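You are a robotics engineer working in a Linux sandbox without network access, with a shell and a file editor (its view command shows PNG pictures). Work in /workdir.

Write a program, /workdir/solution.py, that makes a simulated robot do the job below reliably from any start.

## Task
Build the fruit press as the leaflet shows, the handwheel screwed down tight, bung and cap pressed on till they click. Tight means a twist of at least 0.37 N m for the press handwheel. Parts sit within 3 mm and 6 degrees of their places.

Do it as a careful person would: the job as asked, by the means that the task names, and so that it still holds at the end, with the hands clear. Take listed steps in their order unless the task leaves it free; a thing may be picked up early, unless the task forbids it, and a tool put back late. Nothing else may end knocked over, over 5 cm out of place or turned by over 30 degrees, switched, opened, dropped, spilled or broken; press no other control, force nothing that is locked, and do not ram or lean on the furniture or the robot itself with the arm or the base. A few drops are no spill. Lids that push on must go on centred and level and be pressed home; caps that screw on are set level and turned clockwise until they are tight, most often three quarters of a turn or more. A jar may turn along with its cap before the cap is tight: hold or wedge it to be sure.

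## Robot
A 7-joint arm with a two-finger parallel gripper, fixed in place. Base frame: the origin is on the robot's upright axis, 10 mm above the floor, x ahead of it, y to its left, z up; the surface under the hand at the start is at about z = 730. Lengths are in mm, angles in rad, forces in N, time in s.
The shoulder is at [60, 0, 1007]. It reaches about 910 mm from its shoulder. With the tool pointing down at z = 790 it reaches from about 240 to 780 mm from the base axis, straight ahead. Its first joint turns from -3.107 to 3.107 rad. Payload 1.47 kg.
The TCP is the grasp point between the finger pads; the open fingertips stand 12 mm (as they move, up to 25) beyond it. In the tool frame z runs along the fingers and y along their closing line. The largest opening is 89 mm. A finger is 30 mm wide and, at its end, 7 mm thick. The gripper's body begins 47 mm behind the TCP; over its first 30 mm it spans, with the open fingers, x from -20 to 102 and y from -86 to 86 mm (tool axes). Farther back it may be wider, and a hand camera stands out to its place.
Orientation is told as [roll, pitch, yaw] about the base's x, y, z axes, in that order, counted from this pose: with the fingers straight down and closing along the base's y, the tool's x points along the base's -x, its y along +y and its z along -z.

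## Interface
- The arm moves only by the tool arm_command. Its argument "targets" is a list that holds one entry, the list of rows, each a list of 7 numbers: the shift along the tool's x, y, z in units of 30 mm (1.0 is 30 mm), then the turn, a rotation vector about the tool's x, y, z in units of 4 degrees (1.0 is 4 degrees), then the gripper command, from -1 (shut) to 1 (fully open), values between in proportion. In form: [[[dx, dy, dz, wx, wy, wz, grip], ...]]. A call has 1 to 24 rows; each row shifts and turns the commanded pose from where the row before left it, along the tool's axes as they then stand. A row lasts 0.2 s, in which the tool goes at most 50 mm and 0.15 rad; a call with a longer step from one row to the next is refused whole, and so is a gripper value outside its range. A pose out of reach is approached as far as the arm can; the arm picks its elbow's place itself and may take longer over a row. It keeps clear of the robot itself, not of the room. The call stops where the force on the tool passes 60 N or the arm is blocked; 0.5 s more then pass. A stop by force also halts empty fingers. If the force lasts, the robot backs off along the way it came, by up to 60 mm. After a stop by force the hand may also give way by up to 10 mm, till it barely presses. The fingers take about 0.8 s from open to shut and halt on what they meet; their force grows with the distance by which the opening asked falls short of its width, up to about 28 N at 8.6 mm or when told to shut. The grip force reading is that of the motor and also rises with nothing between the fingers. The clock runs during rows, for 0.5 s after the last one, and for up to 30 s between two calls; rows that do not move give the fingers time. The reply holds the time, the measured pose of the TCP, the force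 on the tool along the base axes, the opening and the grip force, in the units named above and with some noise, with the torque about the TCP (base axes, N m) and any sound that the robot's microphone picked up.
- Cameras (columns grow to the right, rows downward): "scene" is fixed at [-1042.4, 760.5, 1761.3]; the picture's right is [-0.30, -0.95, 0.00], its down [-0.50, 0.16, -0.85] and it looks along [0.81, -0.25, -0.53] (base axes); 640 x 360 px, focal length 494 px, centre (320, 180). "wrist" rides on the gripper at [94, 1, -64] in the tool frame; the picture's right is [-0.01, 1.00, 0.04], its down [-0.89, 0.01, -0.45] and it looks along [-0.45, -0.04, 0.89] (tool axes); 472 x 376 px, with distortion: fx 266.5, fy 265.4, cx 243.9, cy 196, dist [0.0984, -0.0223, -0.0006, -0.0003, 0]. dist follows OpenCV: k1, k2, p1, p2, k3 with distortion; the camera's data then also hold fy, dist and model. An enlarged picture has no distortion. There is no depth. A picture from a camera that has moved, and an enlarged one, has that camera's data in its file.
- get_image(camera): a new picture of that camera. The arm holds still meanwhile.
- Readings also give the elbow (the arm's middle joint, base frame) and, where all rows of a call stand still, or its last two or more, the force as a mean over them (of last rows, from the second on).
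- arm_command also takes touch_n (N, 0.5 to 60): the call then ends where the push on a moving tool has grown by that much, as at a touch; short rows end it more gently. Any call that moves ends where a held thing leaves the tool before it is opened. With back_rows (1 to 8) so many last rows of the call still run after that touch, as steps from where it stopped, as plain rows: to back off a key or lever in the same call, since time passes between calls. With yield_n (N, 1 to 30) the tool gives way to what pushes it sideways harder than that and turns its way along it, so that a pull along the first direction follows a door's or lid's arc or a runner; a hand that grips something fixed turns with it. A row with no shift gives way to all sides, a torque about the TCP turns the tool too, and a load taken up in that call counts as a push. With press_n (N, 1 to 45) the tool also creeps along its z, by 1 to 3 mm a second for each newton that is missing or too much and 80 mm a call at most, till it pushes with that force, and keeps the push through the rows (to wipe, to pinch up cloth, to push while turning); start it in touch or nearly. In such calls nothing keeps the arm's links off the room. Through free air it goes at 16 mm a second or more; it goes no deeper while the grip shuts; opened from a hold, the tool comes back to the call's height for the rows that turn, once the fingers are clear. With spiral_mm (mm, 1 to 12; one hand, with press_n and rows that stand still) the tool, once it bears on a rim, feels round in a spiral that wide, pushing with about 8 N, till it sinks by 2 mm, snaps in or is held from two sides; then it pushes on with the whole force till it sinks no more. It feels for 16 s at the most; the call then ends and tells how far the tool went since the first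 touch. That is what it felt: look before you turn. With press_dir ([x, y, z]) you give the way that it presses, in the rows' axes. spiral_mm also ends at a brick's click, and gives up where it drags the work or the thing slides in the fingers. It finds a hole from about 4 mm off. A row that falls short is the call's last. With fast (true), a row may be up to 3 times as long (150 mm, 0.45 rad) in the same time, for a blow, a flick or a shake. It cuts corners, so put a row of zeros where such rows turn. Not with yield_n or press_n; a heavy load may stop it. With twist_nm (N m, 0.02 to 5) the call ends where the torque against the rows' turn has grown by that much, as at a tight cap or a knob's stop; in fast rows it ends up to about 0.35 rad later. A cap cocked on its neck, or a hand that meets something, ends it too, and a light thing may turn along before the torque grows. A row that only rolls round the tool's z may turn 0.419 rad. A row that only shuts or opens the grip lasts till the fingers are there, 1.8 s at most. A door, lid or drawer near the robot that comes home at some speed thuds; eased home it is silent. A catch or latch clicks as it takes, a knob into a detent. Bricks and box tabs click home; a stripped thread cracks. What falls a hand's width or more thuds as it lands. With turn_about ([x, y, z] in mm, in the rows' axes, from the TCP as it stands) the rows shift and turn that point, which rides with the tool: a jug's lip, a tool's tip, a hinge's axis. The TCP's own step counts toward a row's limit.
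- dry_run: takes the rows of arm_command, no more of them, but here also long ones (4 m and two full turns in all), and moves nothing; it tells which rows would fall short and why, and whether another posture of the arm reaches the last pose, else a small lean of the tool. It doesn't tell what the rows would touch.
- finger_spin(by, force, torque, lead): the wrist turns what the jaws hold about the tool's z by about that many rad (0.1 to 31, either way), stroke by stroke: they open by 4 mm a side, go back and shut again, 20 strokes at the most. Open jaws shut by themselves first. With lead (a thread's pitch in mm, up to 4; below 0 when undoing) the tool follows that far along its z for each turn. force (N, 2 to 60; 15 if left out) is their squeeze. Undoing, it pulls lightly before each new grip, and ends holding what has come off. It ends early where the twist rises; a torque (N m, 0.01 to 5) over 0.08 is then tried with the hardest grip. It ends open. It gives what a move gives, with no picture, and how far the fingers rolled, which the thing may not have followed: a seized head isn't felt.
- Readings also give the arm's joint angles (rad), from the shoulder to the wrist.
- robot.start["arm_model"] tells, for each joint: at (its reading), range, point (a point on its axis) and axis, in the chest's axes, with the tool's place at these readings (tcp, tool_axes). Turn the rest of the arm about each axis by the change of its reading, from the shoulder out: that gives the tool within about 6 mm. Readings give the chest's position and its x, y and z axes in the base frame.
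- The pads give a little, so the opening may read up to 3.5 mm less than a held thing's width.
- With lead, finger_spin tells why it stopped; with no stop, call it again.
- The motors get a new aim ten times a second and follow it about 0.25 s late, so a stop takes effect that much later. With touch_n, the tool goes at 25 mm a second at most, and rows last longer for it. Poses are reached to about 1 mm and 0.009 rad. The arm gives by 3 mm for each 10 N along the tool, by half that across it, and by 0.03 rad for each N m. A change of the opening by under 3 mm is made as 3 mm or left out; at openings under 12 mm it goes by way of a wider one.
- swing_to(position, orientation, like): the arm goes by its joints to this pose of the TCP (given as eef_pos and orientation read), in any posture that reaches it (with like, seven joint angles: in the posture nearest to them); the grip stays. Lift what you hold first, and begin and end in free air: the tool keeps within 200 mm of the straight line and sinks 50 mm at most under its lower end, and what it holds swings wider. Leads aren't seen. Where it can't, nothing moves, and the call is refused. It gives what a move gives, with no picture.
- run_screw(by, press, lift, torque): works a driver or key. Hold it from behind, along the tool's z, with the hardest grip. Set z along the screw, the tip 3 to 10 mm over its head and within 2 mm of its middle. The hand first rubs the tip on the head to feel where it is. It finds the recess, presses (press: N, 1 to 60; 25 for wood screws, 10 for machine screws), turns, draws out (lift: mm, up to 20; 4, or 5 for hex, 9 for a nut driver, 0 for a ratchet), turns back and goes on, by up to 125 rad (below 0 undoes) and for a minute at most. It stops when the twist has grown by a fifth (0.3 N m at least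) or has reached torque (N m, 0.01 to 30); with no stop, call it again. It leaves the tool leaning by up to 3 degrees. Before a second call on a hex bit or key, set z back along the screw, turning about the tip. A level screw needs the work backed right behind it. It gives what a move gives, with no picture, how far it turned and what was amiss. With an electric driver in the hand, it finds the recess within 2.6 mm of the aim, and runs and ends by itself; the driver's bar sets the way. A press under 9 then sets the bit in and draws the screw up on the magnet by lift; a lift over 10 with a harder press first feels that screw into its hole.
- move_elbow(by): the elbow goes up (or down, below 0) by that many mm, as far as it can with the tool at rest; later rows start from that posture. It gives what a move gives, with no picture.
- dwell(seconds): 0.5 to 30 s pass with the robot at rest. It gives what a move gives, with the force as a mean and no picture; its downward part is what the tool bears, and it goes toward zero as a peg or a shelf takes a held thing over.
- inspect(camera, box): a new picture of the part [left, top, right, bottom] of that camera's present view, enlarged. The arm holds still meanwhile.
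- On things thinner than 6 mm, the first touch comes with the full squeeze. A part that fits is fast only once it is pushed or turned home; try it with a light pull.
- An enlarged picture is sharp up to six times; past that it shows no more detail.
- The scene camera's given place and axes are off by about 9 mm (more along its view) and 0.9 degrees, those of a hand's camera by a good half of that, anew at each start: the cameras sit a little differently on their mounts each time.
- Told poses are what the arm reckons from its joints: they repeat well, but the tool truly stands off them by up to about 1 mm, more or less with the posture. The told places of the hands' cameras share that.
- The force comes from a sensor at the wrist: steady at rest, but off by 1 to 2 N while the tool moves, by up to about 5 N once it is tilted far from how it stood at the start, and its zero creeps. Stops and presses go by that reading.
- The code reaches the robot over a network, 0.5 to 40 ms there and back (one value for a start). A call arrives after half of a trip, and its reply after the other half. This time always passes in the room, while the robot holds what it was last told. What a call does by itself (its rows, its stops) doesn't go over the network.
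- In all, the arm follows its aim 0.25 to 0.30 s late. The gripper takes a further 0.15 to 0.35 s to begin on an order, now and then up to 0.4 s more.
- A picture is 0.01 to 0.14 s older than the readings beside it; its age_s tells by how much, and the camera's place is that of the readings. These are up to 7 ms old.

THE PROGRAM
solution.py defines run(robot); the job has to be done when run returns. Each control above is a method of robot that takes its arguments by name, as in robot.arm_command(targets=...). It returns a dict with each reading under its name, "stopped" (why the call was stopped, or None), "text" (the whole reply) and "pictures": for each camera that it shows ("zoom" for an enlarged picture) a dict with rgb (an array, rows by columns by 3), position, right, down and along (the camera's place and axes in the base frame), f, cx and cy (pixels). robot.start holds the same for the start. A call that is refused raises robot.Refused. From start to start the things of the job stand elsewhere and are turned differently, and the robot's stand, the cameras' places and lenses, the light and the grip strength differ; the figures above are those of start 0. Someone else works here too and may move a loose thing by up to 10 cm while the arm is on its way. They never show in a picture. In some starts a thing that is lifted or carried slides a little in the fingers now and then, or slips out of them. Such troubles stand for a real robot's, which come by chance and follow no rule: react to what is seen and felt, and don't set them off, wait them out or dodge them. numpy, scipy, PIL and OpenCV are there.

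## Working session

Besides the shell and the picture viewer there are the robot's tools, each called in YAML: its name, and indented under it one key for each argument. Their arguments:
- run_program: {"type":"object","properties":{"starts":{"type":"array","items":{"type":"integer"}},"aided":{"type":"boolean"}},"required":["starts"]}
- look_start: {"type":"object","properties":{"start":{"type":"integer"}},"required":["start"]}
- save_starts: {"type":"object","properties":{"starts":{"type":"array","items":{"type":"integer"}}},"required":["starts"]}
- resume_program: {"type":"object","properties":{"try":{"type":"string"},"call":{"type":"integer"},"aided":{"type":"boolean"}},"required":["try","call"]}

Start 0 reads:
t: 0.0
eef_pos: [399.8, 110.0, 1049.6]
orientation: [-0.002, -0.002, 0.0]
ft_force: [0.0, 0.0, 0.0]
moment: [0.0, 0.0, 0.0]
width: 88.7
grasp_force: 0.0
joint angles: [1.161, -0.555, -0.656, 2.196, -0.335, 1.412, -2.505]
elbow: [42.2, -121.9, 1278.0]
chest position: [-0.0, -0.1, 1007.0]
chest axes: [[1.0, 0.0002, 0.0], [-0.0002, 1.0, 0.0], [0.0, 0.0, 1.0]]
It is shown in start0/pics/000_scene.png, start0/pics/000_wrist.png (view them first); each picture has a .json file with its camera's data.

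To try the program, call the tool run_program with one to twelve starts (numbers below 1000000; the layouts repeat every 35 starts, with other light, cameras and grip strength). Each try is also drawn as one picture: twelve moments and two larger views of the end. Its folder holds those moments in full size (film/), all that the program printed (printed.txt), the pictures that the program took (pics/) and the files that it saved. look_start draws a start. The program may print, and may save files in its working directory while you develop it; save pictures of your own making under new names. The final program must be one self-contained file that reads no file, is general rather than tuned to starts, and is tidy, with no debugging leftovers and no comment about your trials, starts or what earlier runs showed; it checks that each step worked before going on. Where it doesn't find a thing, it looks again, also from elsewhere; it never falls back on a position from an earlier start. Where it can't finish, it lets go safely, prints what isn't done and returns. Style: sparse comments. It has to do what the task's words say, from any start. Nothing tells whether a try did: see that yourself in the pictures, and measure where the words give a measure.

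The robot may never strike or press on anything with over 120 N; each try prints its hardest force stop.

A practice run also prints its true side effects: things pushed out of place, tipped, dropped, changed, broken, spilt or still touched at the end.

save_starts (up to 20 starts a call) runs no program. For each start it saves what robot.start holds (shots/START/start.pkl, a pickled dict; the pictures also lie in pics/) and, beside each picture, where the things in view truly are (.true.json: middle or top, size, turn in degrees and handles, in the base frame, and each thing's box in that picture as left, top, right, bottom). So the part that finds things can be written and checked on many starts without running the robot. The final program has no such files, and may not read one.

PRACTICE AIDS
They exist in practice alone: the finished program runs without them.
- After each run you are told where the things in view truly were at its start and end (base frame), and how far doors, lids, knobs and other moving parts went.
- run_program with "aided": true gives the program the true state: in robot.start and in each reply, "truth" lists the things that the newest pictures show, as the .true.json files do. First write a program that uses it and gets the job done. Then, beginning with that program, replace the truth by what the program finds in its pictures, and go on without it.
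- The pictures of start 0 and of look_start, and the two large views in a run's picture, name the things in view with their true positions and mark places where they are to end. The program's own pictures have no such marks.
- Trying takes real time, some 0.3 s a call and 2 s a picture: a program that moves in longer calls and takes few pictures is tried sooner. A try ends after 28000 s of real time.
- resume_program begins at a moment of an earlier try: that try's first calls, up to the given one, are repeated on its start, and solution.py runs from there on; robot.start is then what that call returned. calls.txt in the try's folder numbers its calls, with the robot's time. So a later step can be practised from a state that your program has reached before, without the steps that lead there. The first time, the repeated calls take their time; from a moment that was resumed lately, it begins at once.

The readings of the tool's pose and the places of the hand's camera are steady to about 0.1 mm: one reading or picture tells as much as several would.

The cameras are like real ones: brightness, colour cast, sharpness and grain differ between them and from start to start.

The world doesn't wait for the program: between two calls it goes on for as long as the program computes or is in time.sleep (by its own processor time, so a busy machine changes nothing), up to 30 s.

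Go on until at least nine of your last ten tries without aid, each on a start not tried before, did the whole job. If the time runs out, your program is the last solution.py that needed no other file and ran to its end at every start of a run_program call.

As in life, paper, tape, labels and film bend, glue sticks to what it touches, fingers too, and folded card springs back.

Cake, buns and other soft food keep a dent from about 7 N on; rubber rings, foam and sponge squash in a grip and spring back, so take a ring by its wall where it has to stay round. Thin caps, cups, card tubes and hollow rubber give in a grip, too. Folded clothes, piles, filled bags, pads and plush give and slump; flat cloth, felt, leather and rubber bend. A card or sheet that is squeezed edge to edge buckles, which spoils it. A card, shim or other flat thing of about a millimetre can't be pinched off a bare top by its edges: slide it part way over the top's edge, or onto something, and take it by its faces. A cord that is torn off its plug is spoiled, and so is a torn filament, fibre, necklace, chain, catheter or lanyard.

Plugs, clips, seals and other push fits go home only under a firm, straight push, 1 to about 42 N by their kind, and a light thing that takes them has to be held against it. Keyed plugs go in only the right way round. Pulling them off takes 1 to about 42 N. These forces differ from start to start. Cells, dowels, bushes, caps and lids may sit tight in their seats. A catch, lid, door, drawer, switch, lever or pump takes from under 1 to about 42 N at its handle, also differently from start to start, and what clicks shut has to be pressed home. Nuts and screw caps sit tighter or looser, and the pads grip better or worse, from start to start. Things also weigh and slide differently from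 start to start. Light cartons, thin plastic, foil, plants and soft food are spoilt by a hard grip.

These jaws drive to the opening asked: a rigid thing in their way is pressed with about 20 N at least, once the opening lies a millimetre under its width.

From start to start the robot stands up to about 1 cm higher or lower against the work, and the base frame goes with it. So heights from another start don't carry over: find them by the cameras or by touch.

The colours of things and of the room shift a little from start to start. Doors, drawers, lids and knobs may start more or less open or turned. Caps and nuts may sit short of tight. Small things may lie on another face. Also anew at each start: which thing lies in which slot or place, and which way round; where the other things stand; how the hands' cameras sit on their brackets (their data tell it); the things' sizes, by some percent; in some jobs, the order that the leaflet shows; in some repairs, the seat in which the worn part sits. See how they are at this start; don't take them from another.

```bash
cd /workdir; ls -laR . | head -50; cat start0/pics/*.json
```

```text
.:
total 16
drwxr-xr-x  4 agent agent 4096 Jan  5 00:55 .
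drwxr-xr-x 22 root  root  4096 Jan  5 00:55 ..
drwxr-xr-x  2 agent agent 4096 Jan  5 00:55 pics
drwxr-xr-x  3 agent agent 4096 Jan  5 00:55 start0

./pics:
total 8
drwxr-xr-x 2 agent agent 4096 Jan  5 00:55 .
drwxr-xr-x 4 agent agent 4096 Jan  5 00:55 ..

./start0:
total 12
drwxr-xr-x 3 agent agent 4096 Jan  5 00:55 .
drwxr-xr-x 4 agent agent 4096 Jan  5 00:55 ..
drwxr-xr-x 2 agent agent 4096 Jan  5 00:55 pics

./start0/pics:
total 652
drwxr-xr-x 2 agent agent   4096 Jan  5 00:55 .
drwxr-xr-x 3 agent agent   4096 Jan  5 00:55 ..
-rw-r--r-- 1 agent agent    198 Jan  1  1970 000_scene.json
-rw-r--r-- 1 agent agent 382279 Jan  1  1970 000_scene.png
-rw-r--r-- 1 agent agent    276 Jan  1  1970 000_wrist.json
-rw-r--r-- 1 agent agent 264423 Jan  1  1970 000_wrist.png
{"position": [-1042.4, 760.5, 1761.3], "right": [-0.2994, -0.9541, 0.0], "down": [-0.5013, 0.1573, -0.8509], "along": [0.8118, -0.2548, -0.5254], "f": 494.5, "cx": 320.0, "cy": 180.0, "age_s": 0.03}{"position": [305.8, 112.4, 1114.7], "right": [0.0093, 0.999, -0.0443], "down": [0.8933, 0.0116, 0.4493], "along": [0.4494, -0.0438, -0.8923], "f": 266.5, "cx": 243.9, "cy": 196.0, "fy": 265.4, "dist": [0.0984, -0.0223, -0.0006, -0.0003, 0], "model": "radial", "age_s": 0.043}
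```

View /workdir/start0/pics/000_scene.png

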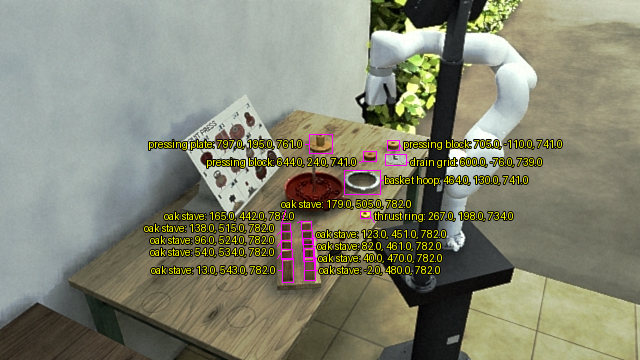

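View /workdir/start0/pics/000_wrist.png

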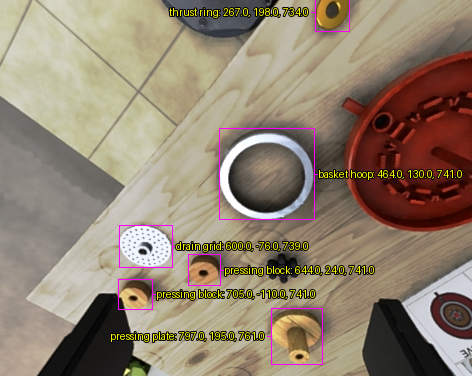

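save_starts:
  starts: [0,1,2,3,4,5,6,7,8,9,10,11,12,13,14,15,16,17,18,19]

```text
shots/0: start.pkl, pics/000_scene.true.json, pics/000_wrist.true.json
shots/1: start.pkl, pics/000_scene.true.json, pics/000_wrist.true.json
shots/2: start.pkl, pics/000_scene.true.json, pics/000_wrist.true.json
shots/3: start.pkl, pics/000_scene.true.json, pics/000_wrist.true.json
shots/4: start.pkl, pics/000_scene.true.json, pics/000_wrist.true.json
shots/5: start.pkl, pics/000_scene.true.json, pics/000_wrist.true.json
shots/6: start.pkl, pics/000_scene.true.json, pics/000_wrist.true.json
shots/7: start.pkl, pics/000_scene.true.json, pics/000_wrist.true.json
shots/8: start.pkl, pics/000_scene.true.json, pics/000_wrist.true.json
shots/9: start.pkl, pics/000_scene.true.json, pics/000_wrist.true.json
shots/10: start.pkl, pics/000_scene.true.json, pics/000_wrist.true.json
shots/11: start.pkl, pics/000_scene.true.json, pics/000_wrist.true.json
shots/12: start.pkl, pics/000_scene.true.json, pics/000_wrist.true.json
shots/13: start.pkl, pics/000_scene.true.json, pics/000_wrist.true.json
shots/14: start.pkl, pics/000_scene.true.json, pics/000_wrist.true.json
shots/15: start.pkl, pics/000_scene.true.json, pics/000_wrist.true.json
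shots/16: start.pkl, pics/000_scene.true.json, pics/000_wrist.true.json
shots/17: start.pkl, pics/000_scene.true.json, pics/000_wrist.true.json
shots/18: start.pkl, pics/000_scene.true.json, pics/000_wrist.true.json
shots/19: start.pkl, pics/000_scene.true.json, pics/000_wrist.true.json
```

```bash
cd /workdir; ls -R shots | head -30; cat shots/0/pics/*.true.json; nproc; free -g; python3 -c "import cv2, scipy, numpy; print(cv2.__version__, scipy.__version__, numpy.__version__)"; pip list 2>/dev/null
```

```text
shots:
0
1
10
11
12
13
14
15
16
17
18
19
2
3
4
5
6
7
8
9

shots/0:
pics
start.pkl

shots/0/pics:
000_scene.json
000_scene.png
000_scene.true.json
{"time_s": 0.0, "things": [{"name": "oak stave", "centre": [-2.0, 480.0, 782.0], "size": [28.0, 10.0, 92.0], "yaw": -103.0, "tilt": 0, "foot_top_z": [736.0, 828.0], "box": [304, 257, 315, 280]}, {"name": "oak stave", "centre": [40.0, 470.0, 782.0], "size": [28.0, 10.0, 92.0], "yaw": -103.0, "tilt": 0, "foot_top_z": [736.0, 828.0], "box": [304, 248, 314, 270]}, {"name": "oak stave", "centre": [82.0, 461.0, 782.0], "size": [28.0, 10.0, 92.0], "yaw": -103.0, "tilt": 0, "foot_top_z": [736.0, 828.0], "box": [303, 238, 313, 261]}, {"name": "oak stave", "centre": [123.0, 451.0, 782.0], "size": [28.0, 10.0, 92.0], "yaw": -103.0, "tilt": 0, "foot_top_z": [736.0, 828.0], "box": [302, 230, 312, 244]}, {"name": "oak stave", "centre": [165.0, 442.0, 782.0], "size": [28.0, 10.0, 92.0], "yaw": -103.0, "tilt": 0, "foot_top_z": [736.0, 828.0], "box": [301, 221, 311, 230]}, {"name": "oak stave", "centre": [13.0, 543.0, 782.0], "size": [28.0, 10.0, 92.0], "yaw": -103.0, "tilt": 0, "foot_top_z": [736.0, 828.0], "box": [282, 258, 293, 282]}, {"name": "oak stave", "centre": [54.0, 534.0, 782.0], "size": [28.0, 10.0, 92.0], "yaw": -103.0, "tilt":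 0, "foot_top_z": [736.0, 828.0], "box": [281, 249, 292, 259]}, {"name": "oak stave", "centre": [96.0, 524.0, 782.0], "size": [28.0, 10.0, 92.0], "yaw": -103.0, "tilt": 0, "foot_top_z": [736.0, 828.0], "box": [281, 240, 291, 249]}, {"name": "oak stave", "centre": [138.0, 515.0, 782.0], "size": [28.0, 10.0, 92.0], "yaw": -103.0, "tilt": 0, "foot_top_z": [736.0, 828.0], "box": [281, 231, 291, 240]}, {"name": "oak stave", "centre": [179.0, 505.0, 782.0], "size": [28.0, 10.0, 92.0], "yaw": -103.0, "tilt": 0, "foot_top_z": [736.0, 828.0], "box": [281, 223, 290, 231]}, {"name": "basket hoop", "centre": [464.0, 130.0, 741.0], "size": [140.0, 140.0, 21.0], "yaw": -166.0, "tilt": 0, "foot_top_z": [730.0, 751.0], "box": [344, 170, 380, 194]}, {"name": "drain grid", "centre": [600.0, -76.0, 739.0], "size": [90.0, 90.0, 16.0], "yaw": -120.0, "tilt": 0, "foot_top_z": [730.0, 747.0], "box": [385, 154, 406, 165]}, {"name": "pressing plate", "centre": [797.0, 195.0, 761.0], "size": [98.0, 98.0, 61.0], "yaw": -133.0, "tilt": 0, "foot_top_z": [730.0, 791.0], "box": [309, 134, 332, 153]}, {"name": "pressing block", "centre": [705.0, -110.0, 741.0], "size": [53.0, 50.0, 20.0], "yaw": -142.0, "tilt": 0, "foot_top_z": [730.0, 751.0], "box": [387, 140, 399, 150]}, {"name": "pressing block", "centre": [644.0, 24.0, 741.0], "size": [53.0, 50.0, 20.0], "yaw": 125.0, "tilt": 0, "foot_top_z": [730.0, 751.0], "box": [363, 151, 376, 161]}, {"name": "thrust ring", "centre": [267.0, 198.0, 734.0], "size": [35.0, 35.0, 8.0], "yaw": -125.0, "tilt": 0, "foot_top_z": [730.0, 739.0], "box": [360, 211, 370, 218]}]}{"time_s": 0.0, "things": [{"name": "oak stave", "centre": [-2.0, 480.0, 782.0], "size": [28.0, 10.0, 92.0], "yaw": -103.0, "tilt": 0, "foot_top_z": [736.0, 828.0]}, {"name": "oak stave", "centre":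 [40.0, 470.0, 782.0], "size": [28.0, 10.0, 92.0], "yaw": -103.0, "tilt": 0, "foot_top_z": [736.0, 828.0]}, {"name": "oak stave", "centre": [82.0, 461.0, 782.0], "size": [28.0, 10.0, 92.0], "yaw": -103.0, "tilt": 0, "foot_top_z": [736.0, 828.0]}, {"name": "oak stave", "centre": [123.0, 451.0, 782.0], "size": [28.0, 10.0, 92.0], "yaw": -103.0, "tilt": 0, "foot_top_z": [736.0, 828.0]}, {"name": "oak stave", "centre": [165.0, 442.0, 782.0], "size": [28.0, 10.0, 92.0], "yaw": -103.0, "tilt": 0, "foot_top_z": [736.0, 828.0]}, {"name": "oak stave", "centre": [13.0, 543.0, 782.0], "size": [28.0, 10.0, 92.0], "yaw": -103.0, "tilt": 0, "foot_top_z": [736.0, 828.0]}, {"name": "oak stave", "centre": [54.0, 534.0, 782.0], "size": [28.0, 10.0, 92.0], "yaw": -103.0, "tilt": 0, "foot_top_z": [736.0, 828.0]}, {"name": "oak stave", "centre": [96.0, 524.0, 782.0], "size": [28.0, 10.0, 92.0], "yaw": -103.0, "tilt": 0, "foot_top_z": [736.0, 828.0]}, {"name": "oak stave", "centre": [138.0, 515.0, 782.0], "size": [28.0, 10.0, 92.0], "yaw": -103.0, "tilt": 0, "foot_top_z": [736.0, 828.0]}, {"name": "oak stave", "centre": [179.0, 505.0, 782.0], "size": [28.0, 10.0, 92.0], "yaw": -103.0, "tilt": 0, "foot_top_z": [736.0, 828.0]}, {"name": "basket hoop", "centre": [464.0, 130.0, 741.0], "size": [140.0, 140.0, 21.0], "yaw": -166.0, "tilt": 0, "foot_top_z": [730.0, 751.0], "box": [219, 128, 314, 219]}, {"name": "drain grid", "centre": [600.0, -76.0, 739.0], "size": [90.0, 90.0, 16.0], "yaw": -120.0, "tilt": 0, "foot_top_z": [730.0, 747.0], "box": [119, 225, 172, 267]}, {"name": "pressing plate", "centre": [797.0, 195.0, 761.0], "size": [98.0, 98.0, 61.0], "yaw": -133.0, "tilt": 0, "foot_top_z": [730.0, 791.0], "box": [271, 308, 322, 364]}, {"name": "pressing block", "centre": [705.0, -110.0, 741.0],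 "size": [53.0, 50.0, 20.0], "yaw": -142.0, "tilt": 0, "foot_top_z": [730.0, 751.0], "box": [118, 279, 152, 309]}, {"name": "pressing block", "centre": [644.0, 24.0, 741.0], "size": [53.0, 50.0, 20.0], "yaw": 125.0, "tilt": 0, "foot_top_z": [730.0, 751.0], "box": [188, 254, 220, 285]}, {"name": "thrust ring", "centre": [267.0, 198.0, 734.0], "size": [35.0, 35.0, 8.0], "yaw": -125.0, "tilt": 0, "foot_top_z": [730.0, 739.0], "box": [315, -2, 349, 31]}]}2
               total        used        free      shared  buff/cache   available
Mem:               3           0           3           0           0           3
Swap:              0           0           0
4.12.0 1.16.1 2.3.5
```

```bash
cd /workdir; python3 -c "
import pickle
s=pickle.load(open('shots/0/start.pkl','rb'))
for k,v in s.items():
    if k=='pictures':
        for c,p in v.items(): print(c,{a:(b if a!='rgb' else b.shape) for a,b in p.items()})
    else: print(k,v)
"
python3 -c "
from PIL import Image
for k in range(2):
  im=Image.new('RGB',(640*3,360*3))
  for i in range(9):
    im.paste(Image.open(f'shots/{i+9*k}/pics/000_scene.png'),(640*(i%3),360*(i//3)))
  im.save(f'/tmp/m{k}.png')
im=Image.new('RGB',(472*4,376*3))
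for i in range(12):
    im.paste(Image.open(f'shots/{i}/pics/000_wrist.png'),(472*(i%4),376*(i//4)))
im.save('/tmp/w.png')
"
```

```text
stopped None
text t: 0.0
eef_pos: [399.8, 110.0, 1049.6]
orientation: [-0.002, -0.002, 0.0]
ft_force: [0.0, 0.0, 0.0]
moment: [0.0, 0.0, 0.0]
width: 88.7
grasp_force: 0.0
joint angles: [1.161, -0.555, -0.656, 2.196, -0.335, 1.412, -2.505]
elbow: [42.2, -121.9, 1278.0]
chest position: [-0.0, -0.1, 1007.0]
chest axes: [[1.0, 0.0002, 0.0], [-0.0002, 1.0, 0.0], [0.0, 0.0, 1.0]]
t 0.0
eef_pos [399.8, 110.0, 1049.6]
orientation [-0.002, -0.002, 0.0]
ft_force [0.0, 0.0, 0.0]
moment [0.0, 0.0, 0.0]
width 88.7
grasp_force 0.0
joint angles [1.161, -0.555, -0.656, 2.196, -0.335, 1.412, -2.505]
elbow [42.2, -121.9, 1278.0]
chest position [-0.0, -0.1, 1007.0]
chest axes [[1.0, 0.0002, 0.0], [-0.0002, 1.0, 0.0], [0.0, 0.0, 1.0]]
scene {'position': array([-1042.4,   760.5,  1761.3]), 'right': array([-0.2994, -0.9541,  0.    ]), 'down': array([-0.5013,  0.1573, -0.8509]), 'along': array([ 0.8118, -0.2548, -0.5254]), 'f': 494.5, 'cx': 320.0, 'cy': 180.0, 'age_s': 0.03, 'rgb': (360, 640, 3)}
wrist {'position': array([ 305.8,  112.4, 1114.7]), 'right': array([ 0.0093,  0.999 , -0.0443]), 'down': array([0.8933, 0.0116, 0.4493]), 'along': array([ 0.4494, -0.0438, -0.8923]), 'f': 266.5, 'cx': 243.9, 'cy': 196.0, 'fy': 265.4, 'dist': array([ 0.0984, -0.0223, -0.0006, -0.0003,  0.    ]), 'model': 'radial', 'age_s': 0.043, 'rgb': (376, 472, 3)}
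arm_model {'at': [1.16012, -0.55571, -0.65589, 2.19545, -0.33441, 1.4111, -2.5049], 'range': [[-3.05433, 3.05433], [-2.02458, 2.05949], [-3.05433, 3.05433], [-0.05236, 3.15905], [-3.05433, 3.05433], [-1.65806, 3.10669], [-3.05433, 3.05433]], 'point': [[60.0, 0.0, 0.0], [60.0, 0.0, 0.0], [-1.7, -141.7, 248.9], [41.7, -122.1, 270.9], [338.3, 65.1, 289.2], [338.3, 65.1, 289.2], [399.7, 110.1, 192.3]], 'axis': [[0.0, 0.0, 1.0], [-0.9168, 0.3993, 0.0], [-0.2107, -0.4837, 0.8495], [-0.5197, 0.7915, 0.3217], [0.7948, 0.586, -0.1576], [-0.5937, 0.8047, -0.0025], [0.0026, -0.0012, -1.0]], 'slides': [False, False, False, False, False, False, False], 'tcp': [400.1, 110.0, 42.5], 'tool_axes': [[-1.0, 0.001, -0.0026], [0.001, 1.0, -0.0012], [0.0026, -0.0012, -1.0]]}
```

View /tmp/m0.png

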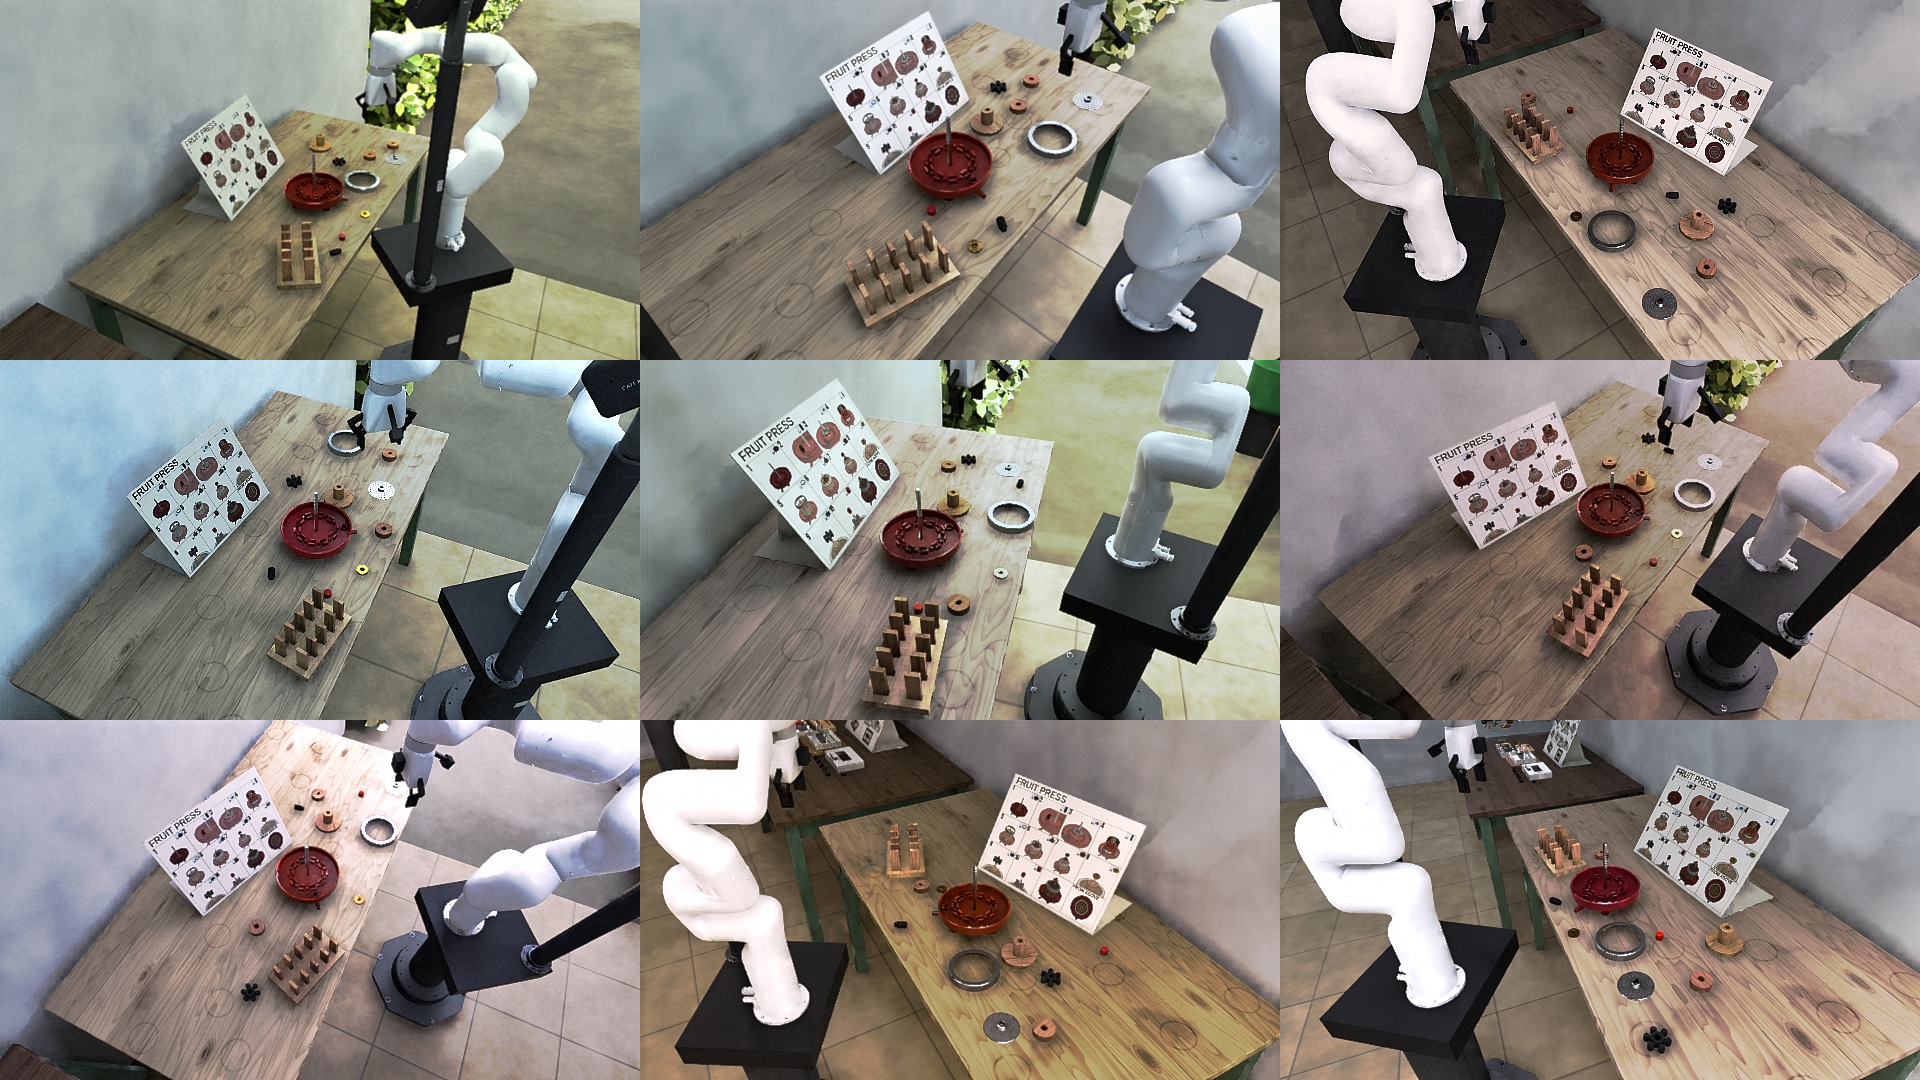

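View /tmp/w.png

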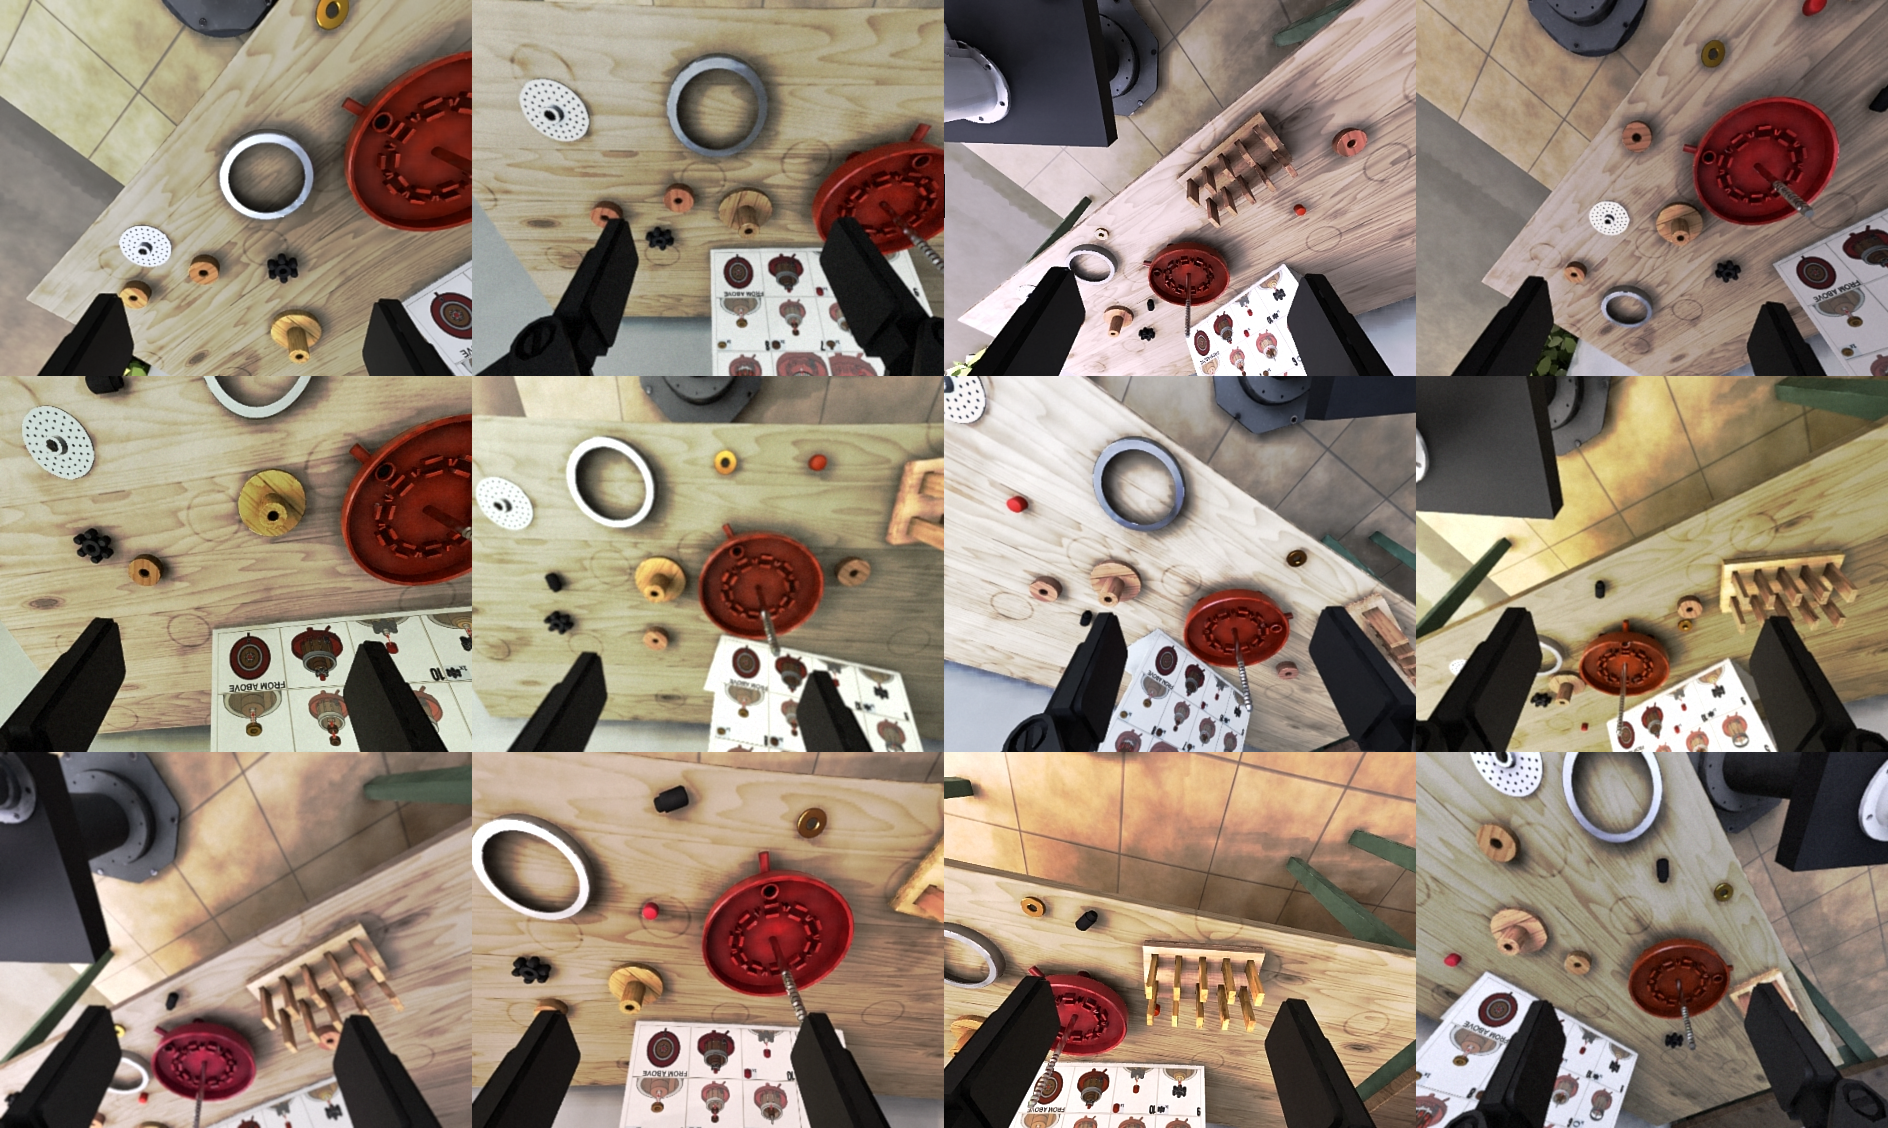

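save_starts:
  starts: [20,21,22,23,24,25,26,27,28,29,30,31,32,33,34]

```text
shots/20: start.pkl, pics/000_scene.true.json, pics/000_wrist.true.json
shots/21: start.pkl, pics/000_scene.true.json, pics/000_wrist.true.json
shots/22: start.pkl, pics/000_scene.true.json, pics/000_wrist.true.json
shots/23: start.pkl, pics/000_scene.true.json, pics/000_wrist.true.json
shots/24: start.pkl, pics/000_scene.true.json, pics/000_wrist.true.json
shots/25: start.pkl, pics/000_scene.true.json, pics/000_wrist.true.json
shots/26: start.pkl, pics/000_scene.true.json, pics/000_wrist.true.json
shots/27: start.pkl, pics/000_scene.true.json, pics/000_wrist.true.json
shots/28: start.pkl, pics/000_scene.true.json, pics/000_wrist.true.json
shots/29: start.pkl, pics/000_scene.true.json, pics/000_wrist.true.json
shots/30: start.pkl, pics/000_scene.true.json, pics/000_wrist.true.json
shots/31: start.pkl, pics/000_scene.true.json, pics/000_wrist.true.json
shots/32: start.pkl, pics/000_scene.true.json, pics/000_wrist.true.json
shots/33: start.pkl, pics/000_scene.true.json, pics/000_wrist.true.json
shots/34: start.pkl, pics/000_scene.true.json, pics/000_wrist.true.json
```

```bash
cd /workdir; cat > solution.py <<'E'
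def run(robot):
    print(robot.start.get('truth'))
    r=robot.inspect(camera='scene', box=[170,5,340,180])
    for b in ([175,35,255,125],[235,5,315,95],[195,90,275,180],[255,55,335,145],[255,100,365,210],[200,210,330,330],[320,60,470,170],[270,190,390,260]):
        r=robot.inspect(camera='scene', box=b)
    print(r['text'])
    print({k:(v if k!='rgb' else v.shape) for k,v in r['pictures']['zoom'].items()})
    print(r.keys())
    print([a for a in dir(robot) if not a.startswith('_')])
E
python3 -c "
import pickle,json,numpy as np
for i in range(35):
    s=pickle.load(open(f'shots/{i}/start.pkl','rb'))
    p=s['pictures']['scene'];w=s['pictures']['wrist']
    print(i,s['eef_pos'],s['orientation'],p['position'],p['f'],p['rgb'].shape,'|',np.round(w['position']-s['eef_pos']),w['along'],w['f'],w['rgb'].shape,s['chest position'])
"
```

```text
0 [399.8, 110.0, 1049.6] [-0.002, -0.002, 0.0] [-1042.4   760.5  1761.3] 494.5 (360, 640, 3) | [-94.   2.  65.] [ 0.4494 -0.0438 -0.8923] 266.5 (376, 472, 3) [-0.0, -0.1, 1007.0]
1 [438.4, -305.2, 1018.3] [0.0, -0.002, -0.002] [ 107.3  539.9 1557.7] 415.5 (360, 640, 3) | [-88.  -5.  61.] [ 0.56   -0.015  -0.8284] 230.3 (376, 472, 3) [-0.1, 0.0, 1007.0]
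2 [107.4, 380.0, 1114.5] [-0.001, 0.0, 0.0] [ 527.  -678.6 1774.2] 494.5 (360, 640, 3) | [-91.   3.  63.] [ 0.4851 -0.0124 -0.8744] 218.5 (376, 472, 3) [-0.0, -0.1, 1006.9]
3 [410.2, 342.5, 1083.5] [0.0, 0.0, -0.003] [-536.6  734.8 1842.9] 494.5 (360, 640, 3) | [-91.  -5.  60.] [ 0.4487 -0.049  -0.8923] 226.1 (376, 472, 3) [0.2, -0.2, 1006.9]
4 [515.2, 27.6, 1043.0] [-0.002, -0.002, -0.001] [  44.   899.8 1427.2] 426.0 (360, 640, 3) | [-86.   2.  63.] [ 0.4847 -0.0037 -0.8747] 273.0 (376, 472, 3) [0.1, -0.1, 1006.9]
5 [372.9, 95.2, 1080.3] [0.0, 0.0, 0.0] [  21.4  805.7 1614.8] 374.4 (360, 640, 3) | [-93.  -1.  60.] [ 0.4472 -0.0022 -0.8944] 236.0 (376, 472, 3) [-0.1, -0.2, 1007.1]
6 [227.3, -288.5, 1030.4] [0.0, 0.0, 0.002] [ 606.7  368.3 1722.3] 342.1 (360, 640, 3) | [-88.  -2.  65.] [ 0.5457 -0.0381 -0.8371] 227.1 (376, 472, 3) [0.1, -0.0, 1007.0]
7 [42.9, 372.6, 1100.2] [-0.002, 0.002, 0.0] [ 515.9 -744.  1658.6] 494.5 (360, 640, 3) | [-87.  -2.  60.] [ 0.5783  0.0318 -0.8153] 269.5 (376, 472, 3) [-0.1, 0.1, 1006.9]
8 [-14.1, 458.5, 1050.2] [0.0, 0.0, 0.0] [ 559.1 -488.2 1395.8] 375.9 (360, 640, 3) | [-87.   1.  61.] [ 0.5084 -0.0387 -0.8603] 260.4 (376, 472, 3) [-0.0, 0.0, 1007.1]
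9 [438.1, -60.9, 1037.7] [0.002, -0.005, -0.002] [ 347.2  653.6 1629. ] 401.7 (360, 640, 3) | [-94.   8.  63.] [ 0.581   0.0465 -0.8126] 256.6 (376, 472, 3) [-0.0, -0.0, 1007.0]
10 [329.8, 317.2, 1028.0] [0.0, -0.002, -0.002] [ 169.5 -874.3 1774.6] 488.0 (360, 640, 3) | [-92.  -2.  62.] [ 0.5567  0.021  -0.8305] 241.8 (376, 472, 3) [0.2, -0.1, 1006.9]
11 [108.3, -383.8, 1062.2] [-0.002, 0.0, 0.0] [ 394.6  447.  1449.7] 477.2 (360, 640, 3) | [-92.   4.  62.] [ 0.5556  0.0118 -0.8314] 232.8 (376, 472, 3) [0.1, -0.1, 1006.9]
12 [120.3, 359.7, 1009.3] [-0.002, 0.002, 0.002] [ 654.4 -359.6 1486.6] 387.4 (360, 640, 3) | [-89.  -2.  63.] [ 0.5115 -0.0199 -0.8591] 239.2 (376, 472, 3) [-0.0, 0.0, 1007.0]
13 [441.9, -137.6, 1032.1] [0.0, 0.0, 0.0] [-217.9  671.  1934.9] 494.5 (360, 640, 3) | [-89.   5.  61.] [ 0.5329  0.0382 -0.8453] 226.5 (376, 472, 3) [0.0, -0.0, 1006.9]
14 [388.6, 45.9, 1050.9] [-0.002, 0.002, -0.001] [-375.   586.2 2001.3] 494.5 (360, 640, 3) | [-88.   4.  60.] [ 0.5458  0.0614 -0.8356] 272.2 (376, 472, 3) [0.0, 0.0, 1006.8]
15 [274.8, -230.3, 1015.9] [0.0, 0.0, 0.002] [ 668.1  872.6 1741.6] 494.5 (360, 640, 3) | [-92.  -0.  66.] [ 0.5038  0.0146 -0.8636] 250.5 (376, 472, 3) [-0.0, -0.1, 1006.8]
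16 [449.8, -152.4, 1041.5] [0.002, 0.002, -0.003] [ 384.4  503.2 1732.7] 347.3 (360, 640, 3) | [-90.   0.  64.] [ 0.4883 -0.0114 -0.8726] 233.5 (376, 472, 3) [0.0, 0.2, 1007.0]
17 [293.9, 352.5, 1019.9] [0.0, 0.0, 0.0] [ 289.4 -436.7 1564. ] 448.0 (360, 640, 3) | [-87.  -1.  64.] [ 0.5345  0.0085 -0.8452] 276.1 (376, 472, 3) [0.2, 0.1, 1007.1]
18 [368.7, 129.8, 1019.7] [-0.002, -0.001, 0.003] [-411.9  867.5 1569.3] 494.5 (360, 640, 3) | [-89.   1.  61.] [ 0.4992 -0.0149 -0.8664] 237.2 (376, 472, 3) [0.1, -0.1, 1007.1]
19 [501.7, 81.5, 1029.8] [0.0, -0.002, 0.002] [-137.3  619.3 1637.6] 354.6 (360, 640, 3) | [-89.  -5.  65.] [ 0.4778 -0.0281 -0.878 ] 221.2 (376, 472, 3) [-0.1, 0.2, 1007.0]
20 [387.3, 56.3, 1110.9] [0.0, 0.0, 0.0] [-384.3  563.1 1432.9] 494.5 (360, 640, 3) | [-90.  -1.  62.] [ 0.4736  0.0623 -0.8786] 234.4 (376, 472, 3) [0.1, 0.1, 1006.8]
21 [448.1, -113.8, 1005.8] [0.002, 0.0, -0.002] [ -60.3  931.  1846.1] 494.5 (360, 640, 3) | [-92.   4.  60.] [ 0.5572  0.0429 -0.8292] 261.6 (376, 472, 3) [-0.1, -0.0, 1007.1]
22 [450.1, 244.8, 1091.1] [0.0, 0.0, 0.0] [ 188.6 -674.8 1481.4] 394.0 (360, 640, 3) | [-88.   3.  60.] [ 0.5734  0.061  -0.817 ] 228.4 (376, 472, 3) [-0.2, 0.0, 1007.0]
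23 [372.0, 123.8, 1034.8] [0.001, -0.002, 0.0] [-362.1  566.2 1523.7] 392.5 (360, 640, 3) | [-88.  -1.  60.] [ 0.4945  0.0304 -0.8687] 265.6 (376, 472, 3) [0.1, -0.0, 1007.0]
24 [149.2, -416.6, 1086.4] [0.0, 0.0, 0.0] [ 804.7  -23.8 1607.4] 402.7 (360, 640, 3) | [-87.   0.  61.] [ 0.524   0.0537 -0.85  ] 275.1 (376, 472, 3) [0.0, 0.0, 1007.1]
25 [255.3, 391.3, 1104.6] [0.0, 0.0, 0.0] [-397.5  702.5 1466. ] 410.9 (360, 640, 3) | [-91.   3.  65.] [ 0.5468  0.0303 -0.8367] 256.4 (376, 472, 3) [0.0, -0.1, 1006.9]
26 [438.8, 85.9, 1056.7] [-0.002, 0.0, 0.002] [  54.  -630.9 1395.4] 396.0 (360, 640, 3) | [-95.  -5.  65.] [ 0.5184 -0.0606 -0.853 ] 276.3 (376, 472, 3) [0.1, -0.1, 1007.0]
27 [468.4, 36.7, 1051.2] [0.0, 0.0, -0.002] [ 176.6  885.6 1647.8] 365.6 (360, 640, 3) | [-84.   4.  61.] [ 0.5548 -0.0125 -0.832 ] 289.7 (376, 472, 3) [-0.1, 0.1, 1007.0]
28 [448.6, 290.1, 1019.8] [0.0, 0.0, 0.0] [ 305.9 -691.2 1555.1] 355.3 (360, 640, 3) | [-86.   1.  59.] [ 0.4489 -0.07   -0.8909] 271.2 (376, 472, 3) [-0.1, -0.1, 1007.1]
29 [452.6, -203.8, 1042.8] [0.0, 0.0, 0.0] [ 254.3  713.4 1454.1] 402.3 (360, 640, 3) | [-85.  -4.  61.] [ 0.4581  0.0058 -0.8889] 273.3 (376, 472, 3) [-0.0, -0.1, 1007.0]
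30 [167.2, 361.5, 1060.4] [0.0, 0.002, -0.002] [ 790.8 -650.8 1709.7] 494.5 (360, 640, 3) | [-94.   6.  65.] [ 0.5324  0.0013 -0.8465] 271.0 (376, 472, 3) [0.0, 0.0, 1006.8]
31 [60.1, 436.1, 1020.5] [0.0, 0.0, 0.002] [ -66.8  655.4 1677.5] 355.1 (360, 640, 3) | [-84.   7.  60.] [ 0.4796 -0.0039 -0.8775] 266.2 (376, 472, 3) [0.1, -0.0, 1007.1]
32 [374.7, 113.2, 1111.0] [0.0, 0.0, -0.002] [ -17.1  660.3 1672.3] 385.4 (360, 640, 3) | [-88.  -2.  66.] [ 0.4774  0.0293 -0.8782] 212.0 (376, 472, 3) [0.1, 0.1, 1006.9]
33 [263.9, -373.9, 1011.5] [0.002, 0.0, -0.002] [ 399.5  410.1 1616.8] 361.4 (360, 640, 3) | [-88.  -0.  62.] [ 0.5507  0.0182 -0.8345] 262.6 (376, 472, 3) [-0.0, 0.0, 1006.9]
34 [173.7, -421.7, 1026.5] [0.0, 0.0, -0.002] [ 940.8  240.2 1558.9] 404.0 (360, 640, 3) | [-96.  -2.  66.] [ 0.4618 -0.0423 -0.886 ] 240.2 (376, 472, 3) [0.0, -0.1, 1007.0]
```

run_program:
  starts: [1]
  aided: true

```text
start 1: the program ran to its end; ended at 0 s after 9 calls; force stops 0; side effects: none; picture: runs/003_start1/film.png
truly, at the start (base frame, mm): oak stave middle [492.0, 366.0, 800.0], turned 160.0 degrees; oak stave middle [478.0, 326.0, 800.0], turned 160.0 degrees; oak stave middle [463.0, 285.0, 800.0], turned 160.0 degrees; oak stave middle [449.0, 245.0, 800.0], turned 160.0 degrees; oak stave middle [434.0, 205.0, 800.0], turned 160.0 degrees; oak stave middle [554.0, 344.0, 800.0], turned 160.0 degrees; oak stave middle [539.0, 304.0, 800.0], turned 160.0 degrees; oak stave middle [525.0, 263.0, 800.0], turned 160.0 degrees; oak stave middle [510.0, 223.0, 800.0], turned 160.0 degrees; oak stave middle [495.0, 182.0, 800.0], turned 160.0 degrees; basket hoop middle [458.0, -304.0, 758.0], turned 29.0 degrees; drain grid middle [462.0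, -535.0, 756.0], turned -179.0 degrees; pressing plate middle [647.0, -251.0, 779.0], turned -10.0 degrees; pressing block middle [614.0, -372.0, 758.0], turned 0.0 degrees; pressing block middle [653.0, -510.0, 758.0], turned -29.0 degrees; thrust ring middle [420.0, 112.0, 752.0], turned -149.0 degrees
truly, at the end (base frame, mm): oak stave middle [492.0, 366.0, 800.0], turned 160.0 degrees; oak stave middle [478.0, 326.0, 800.0], turned 160.0 degrees; oak stave middle [463.0, 285.0, 800.0], turned 160.0 degrees; oak stave middle [449.0, 245.0, 800.0], turned 160.0 degrees; oak stave middle [434.0, 205.0, 800.0], turned 160.0 degrees; oak stave middle [554.0, 344.0, 800.0], turned 160.0 degrees; oak stave middle [539.0, 304.0, 800.0], turned 160.0 degrees; oak stave middle [525.0, 263.0, 800.0], turned 160.0 degrees; oak stave middle [510.0, 223.0, 800.0], turned 160.0 degrees; oak stave middle [495.0, 182.0, 800.0], turned 160.0 degrees; basket hoop middle [458.0, -304.0, 758.0], turned 29.0 degrees; drain grid middle [462.0, -535.0, 756.0], turned -179.0 degrees; pressing plate middle [647.0, -251.0, 779.0], turned -10.0 degrees; pressing block middle [614.0, -372.0, 758.0], turned 0.0 degrees; pressing block middle [653.0, -510.0, 758.0], turned -29.0 degrees; thrust ring middle [420.0, 112.0, 752.0], turned -149.0 degrees
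8.0, 326.0, 800.0], 'size': [29.0, 10.0, 92.0], 'yaw': 160.0, 'tilt': 0, 'foot_top_z': [754.0, 846.0]}, {'name': 'oak stave', 'centre': [463.0, 285.0, 800.0], 'size': [29.0, 10.0, 92.0], 'yaw': 160.0, 'tilt': 0, 'foot_top_z': [754.0, 846.0]}, {'name': 'oak stave', 'centre': [449.0, 245.0, 800.0], 'size': [29.0, 10.0, 92.0], 'yaw': 160.0, 'tilt': 0, 'foot_top_z': [754.0, 846.0]}, {'name': 'oak stave', 'centre': [434.0, 205.0, 800.0], 'size': [29.0, 10.0, 92.0], 'yaw': 160.0, 'tilt': 0, 'foot_top_z': [754.0, 846.0]}, {'name': 'oak stave', 'centre': [554.0, 344.0, 800.0], 'size': [29.0, 10.0, 92.0], 'yaw': 160.0, 'tilt': 0, 'foot_top_z': [754.0, 846.0]}, {'name': 'oak stave', 'centre': [539.0, 304.0, 800.0], 'size': [29.0, 10.0, 92.0], 'yaw': 160.0, 'tilt': 0, 'foot_top_z': [754.0, 846.0]}, {'name': 'oak stave', 'centre': [525.0, 263.0, 800.0], 'size': [29.0, 10.0, 92.0], 'yaw': 160.0, 'tilt': 0, 'foot_top_z': [754.0, 846.0]}, {'name': 'oak stave', 'centre': [510.0, 223.0, 800.0], 'size': [29.0, 10.0, 92.0], 'yaw': 160.0, 'tilt': 0, 'foot_top_z': [754.0, 846.0]}, {'name': 'oak stave', 'centre': [495.0, 182.0, 800.0], 'size': [29.0, 10.0, 92.0], 'yaw': 160.0, 'tilt': 0, 'foot_top_z': [754.0, 846.0]}, {'name': 'basket hoop', 'centre': [458.0, -304.0, 758.0], 'size': [141.0, 141.0, 21.0], 'yaw': 29.0, 'tilt': 0, 'foot_top_z': [748.0, 769.0]}, {'name': 'drain grid', 'centre': [462.0, -535.0, 756.0], 'size': [90.0, 90.0, 16.0], 'yaw': -179.0, 'tilt': 0, 'foot_top_z': [748.0, 764.0]}, {'name': 'pressing plate', 'centre': [647.0, -251.0, 779.0], 'size': [98.0, 98.0, 61.0], 'yaw': -10.0, 'tilt': 0, 'foot_top_z': [748.0, 809.0]}, {'name': 'pressing block', 'centre': [614.0, -372.0, 758.0], 'size': [53.0, 51.0, 20.0], 'yaw': 0.0, 'tilt': 0, 'foot_top_z': [748.0, 768.0]}, {'name': 'pressing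 block', 'centre': [653.0, -510.0, 758.0], 'size': [53.0, 51.0, 20.0], 'yaw': -29.0, 'tilt': 0, 'foot_top_z': [748.0, 768.0]}, {'name': 'thrust ring', 'centre': [420.0, 112.0, 752.0], 'size': [35.0, 35.0, 8.0], 'yaw': -149.0, 'tilt': 0, 'foot_top_z': [748.0, 756.0]}]
5.14 times; it has an f, cx and cy of its own
{'position': array([ 107.3,  539.9, 1557.7]), 'right': array([-0.7912, -0.6115,  0.    ]), 'down': array([-0.4502,  0.5825, -0.6768]), 'along': array([ 0.4139, -0.5355, -0.7362]), 'f': 2136.9, 'cx': 268.6, 'cy': -51.4, 'age_s': 0.135, 'rgb': (360, 640, 3)}
dict_keys(['stopped', 'text', '5.14 times; it has an f, cx and cy of its own', 'truth', 'pictures'])
['Refused', 'start']
```

```bash
cd /workdir; ls -R runs | head -60; cat runs/003_start1/calls.txt; python3 -c "
from PIL import Image
import glob
fs=sorted(glob.glob('runs/003_start1/pics/*zoom*.png'))
print(fs)
ims=[Image.open(f) for f in fs]
print([i.size for i in ims])
im=Image.new('RGB',(640*3,360*3))
for i,x in enumerate(ims[:9]):
    im.paste(x,(640*(i%3),360*(i//3)))
im.save('/tmp/z.png')
"
```

```text
runs:
003_start1

runs/003_start1:
calls.txt
film
film.png
pics
printed.txt
solution.py

runs/003_start1/film:
00_0s.png
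01_0s.png
02_0s.png
03_0s.png
04_0s.png
05_0s.png
06_0s.png
07_0s.png
08_0s.png
09_0s.png
10_0s.png
11_0s.png

runs/003_start1/pics:
000_scene.json
000_scene.png
000_wrist.json
000_wrist.png
001_zoom.json
001_zoom.png
002_zoom.json
002_zoom.png
003_zoom.json
003_zoom.png
004_zoom.json
004_zoom.png
005_zoom.json
005_zoom.png
006_zoom.json
006_zoom.png
007_zoom.json
007_zoom.png
008_zoom.json
008_zoom.png
009_zoom.json
009_zoom.png
1 0.0 s inspect
2 0.1 s inspect
3 0.1 s inspect
4 0.1 s inspect
5 0.1 s inspect
6 0.2 s inspect
7 0.2 s inspect
8 0.2 s inspect
9 0.3 s inspect
['runs/003_start1/pics/001_zoom.png', 'runs/003_start1/pics/002_zoom.png', 'runs/003_start1/pics/003_zoom.png', 'runs/003_start1/pics/004_zoom.png', 'runs/003_start1/pics/005_zoom.png', 'runs/003_start1/pics/006_zoom.png', 'runs/003_start1/pics/007_zoom.png', 'runs/003_start1/pics/008_zoom.png', 'runs/003_start1/pics/009_zoom.png']
[(640, 360), (640, 360), (640, 360), (640, 360), (640, 360), (640, 360), (640, 360), (640, 360), (640, 360)]
```

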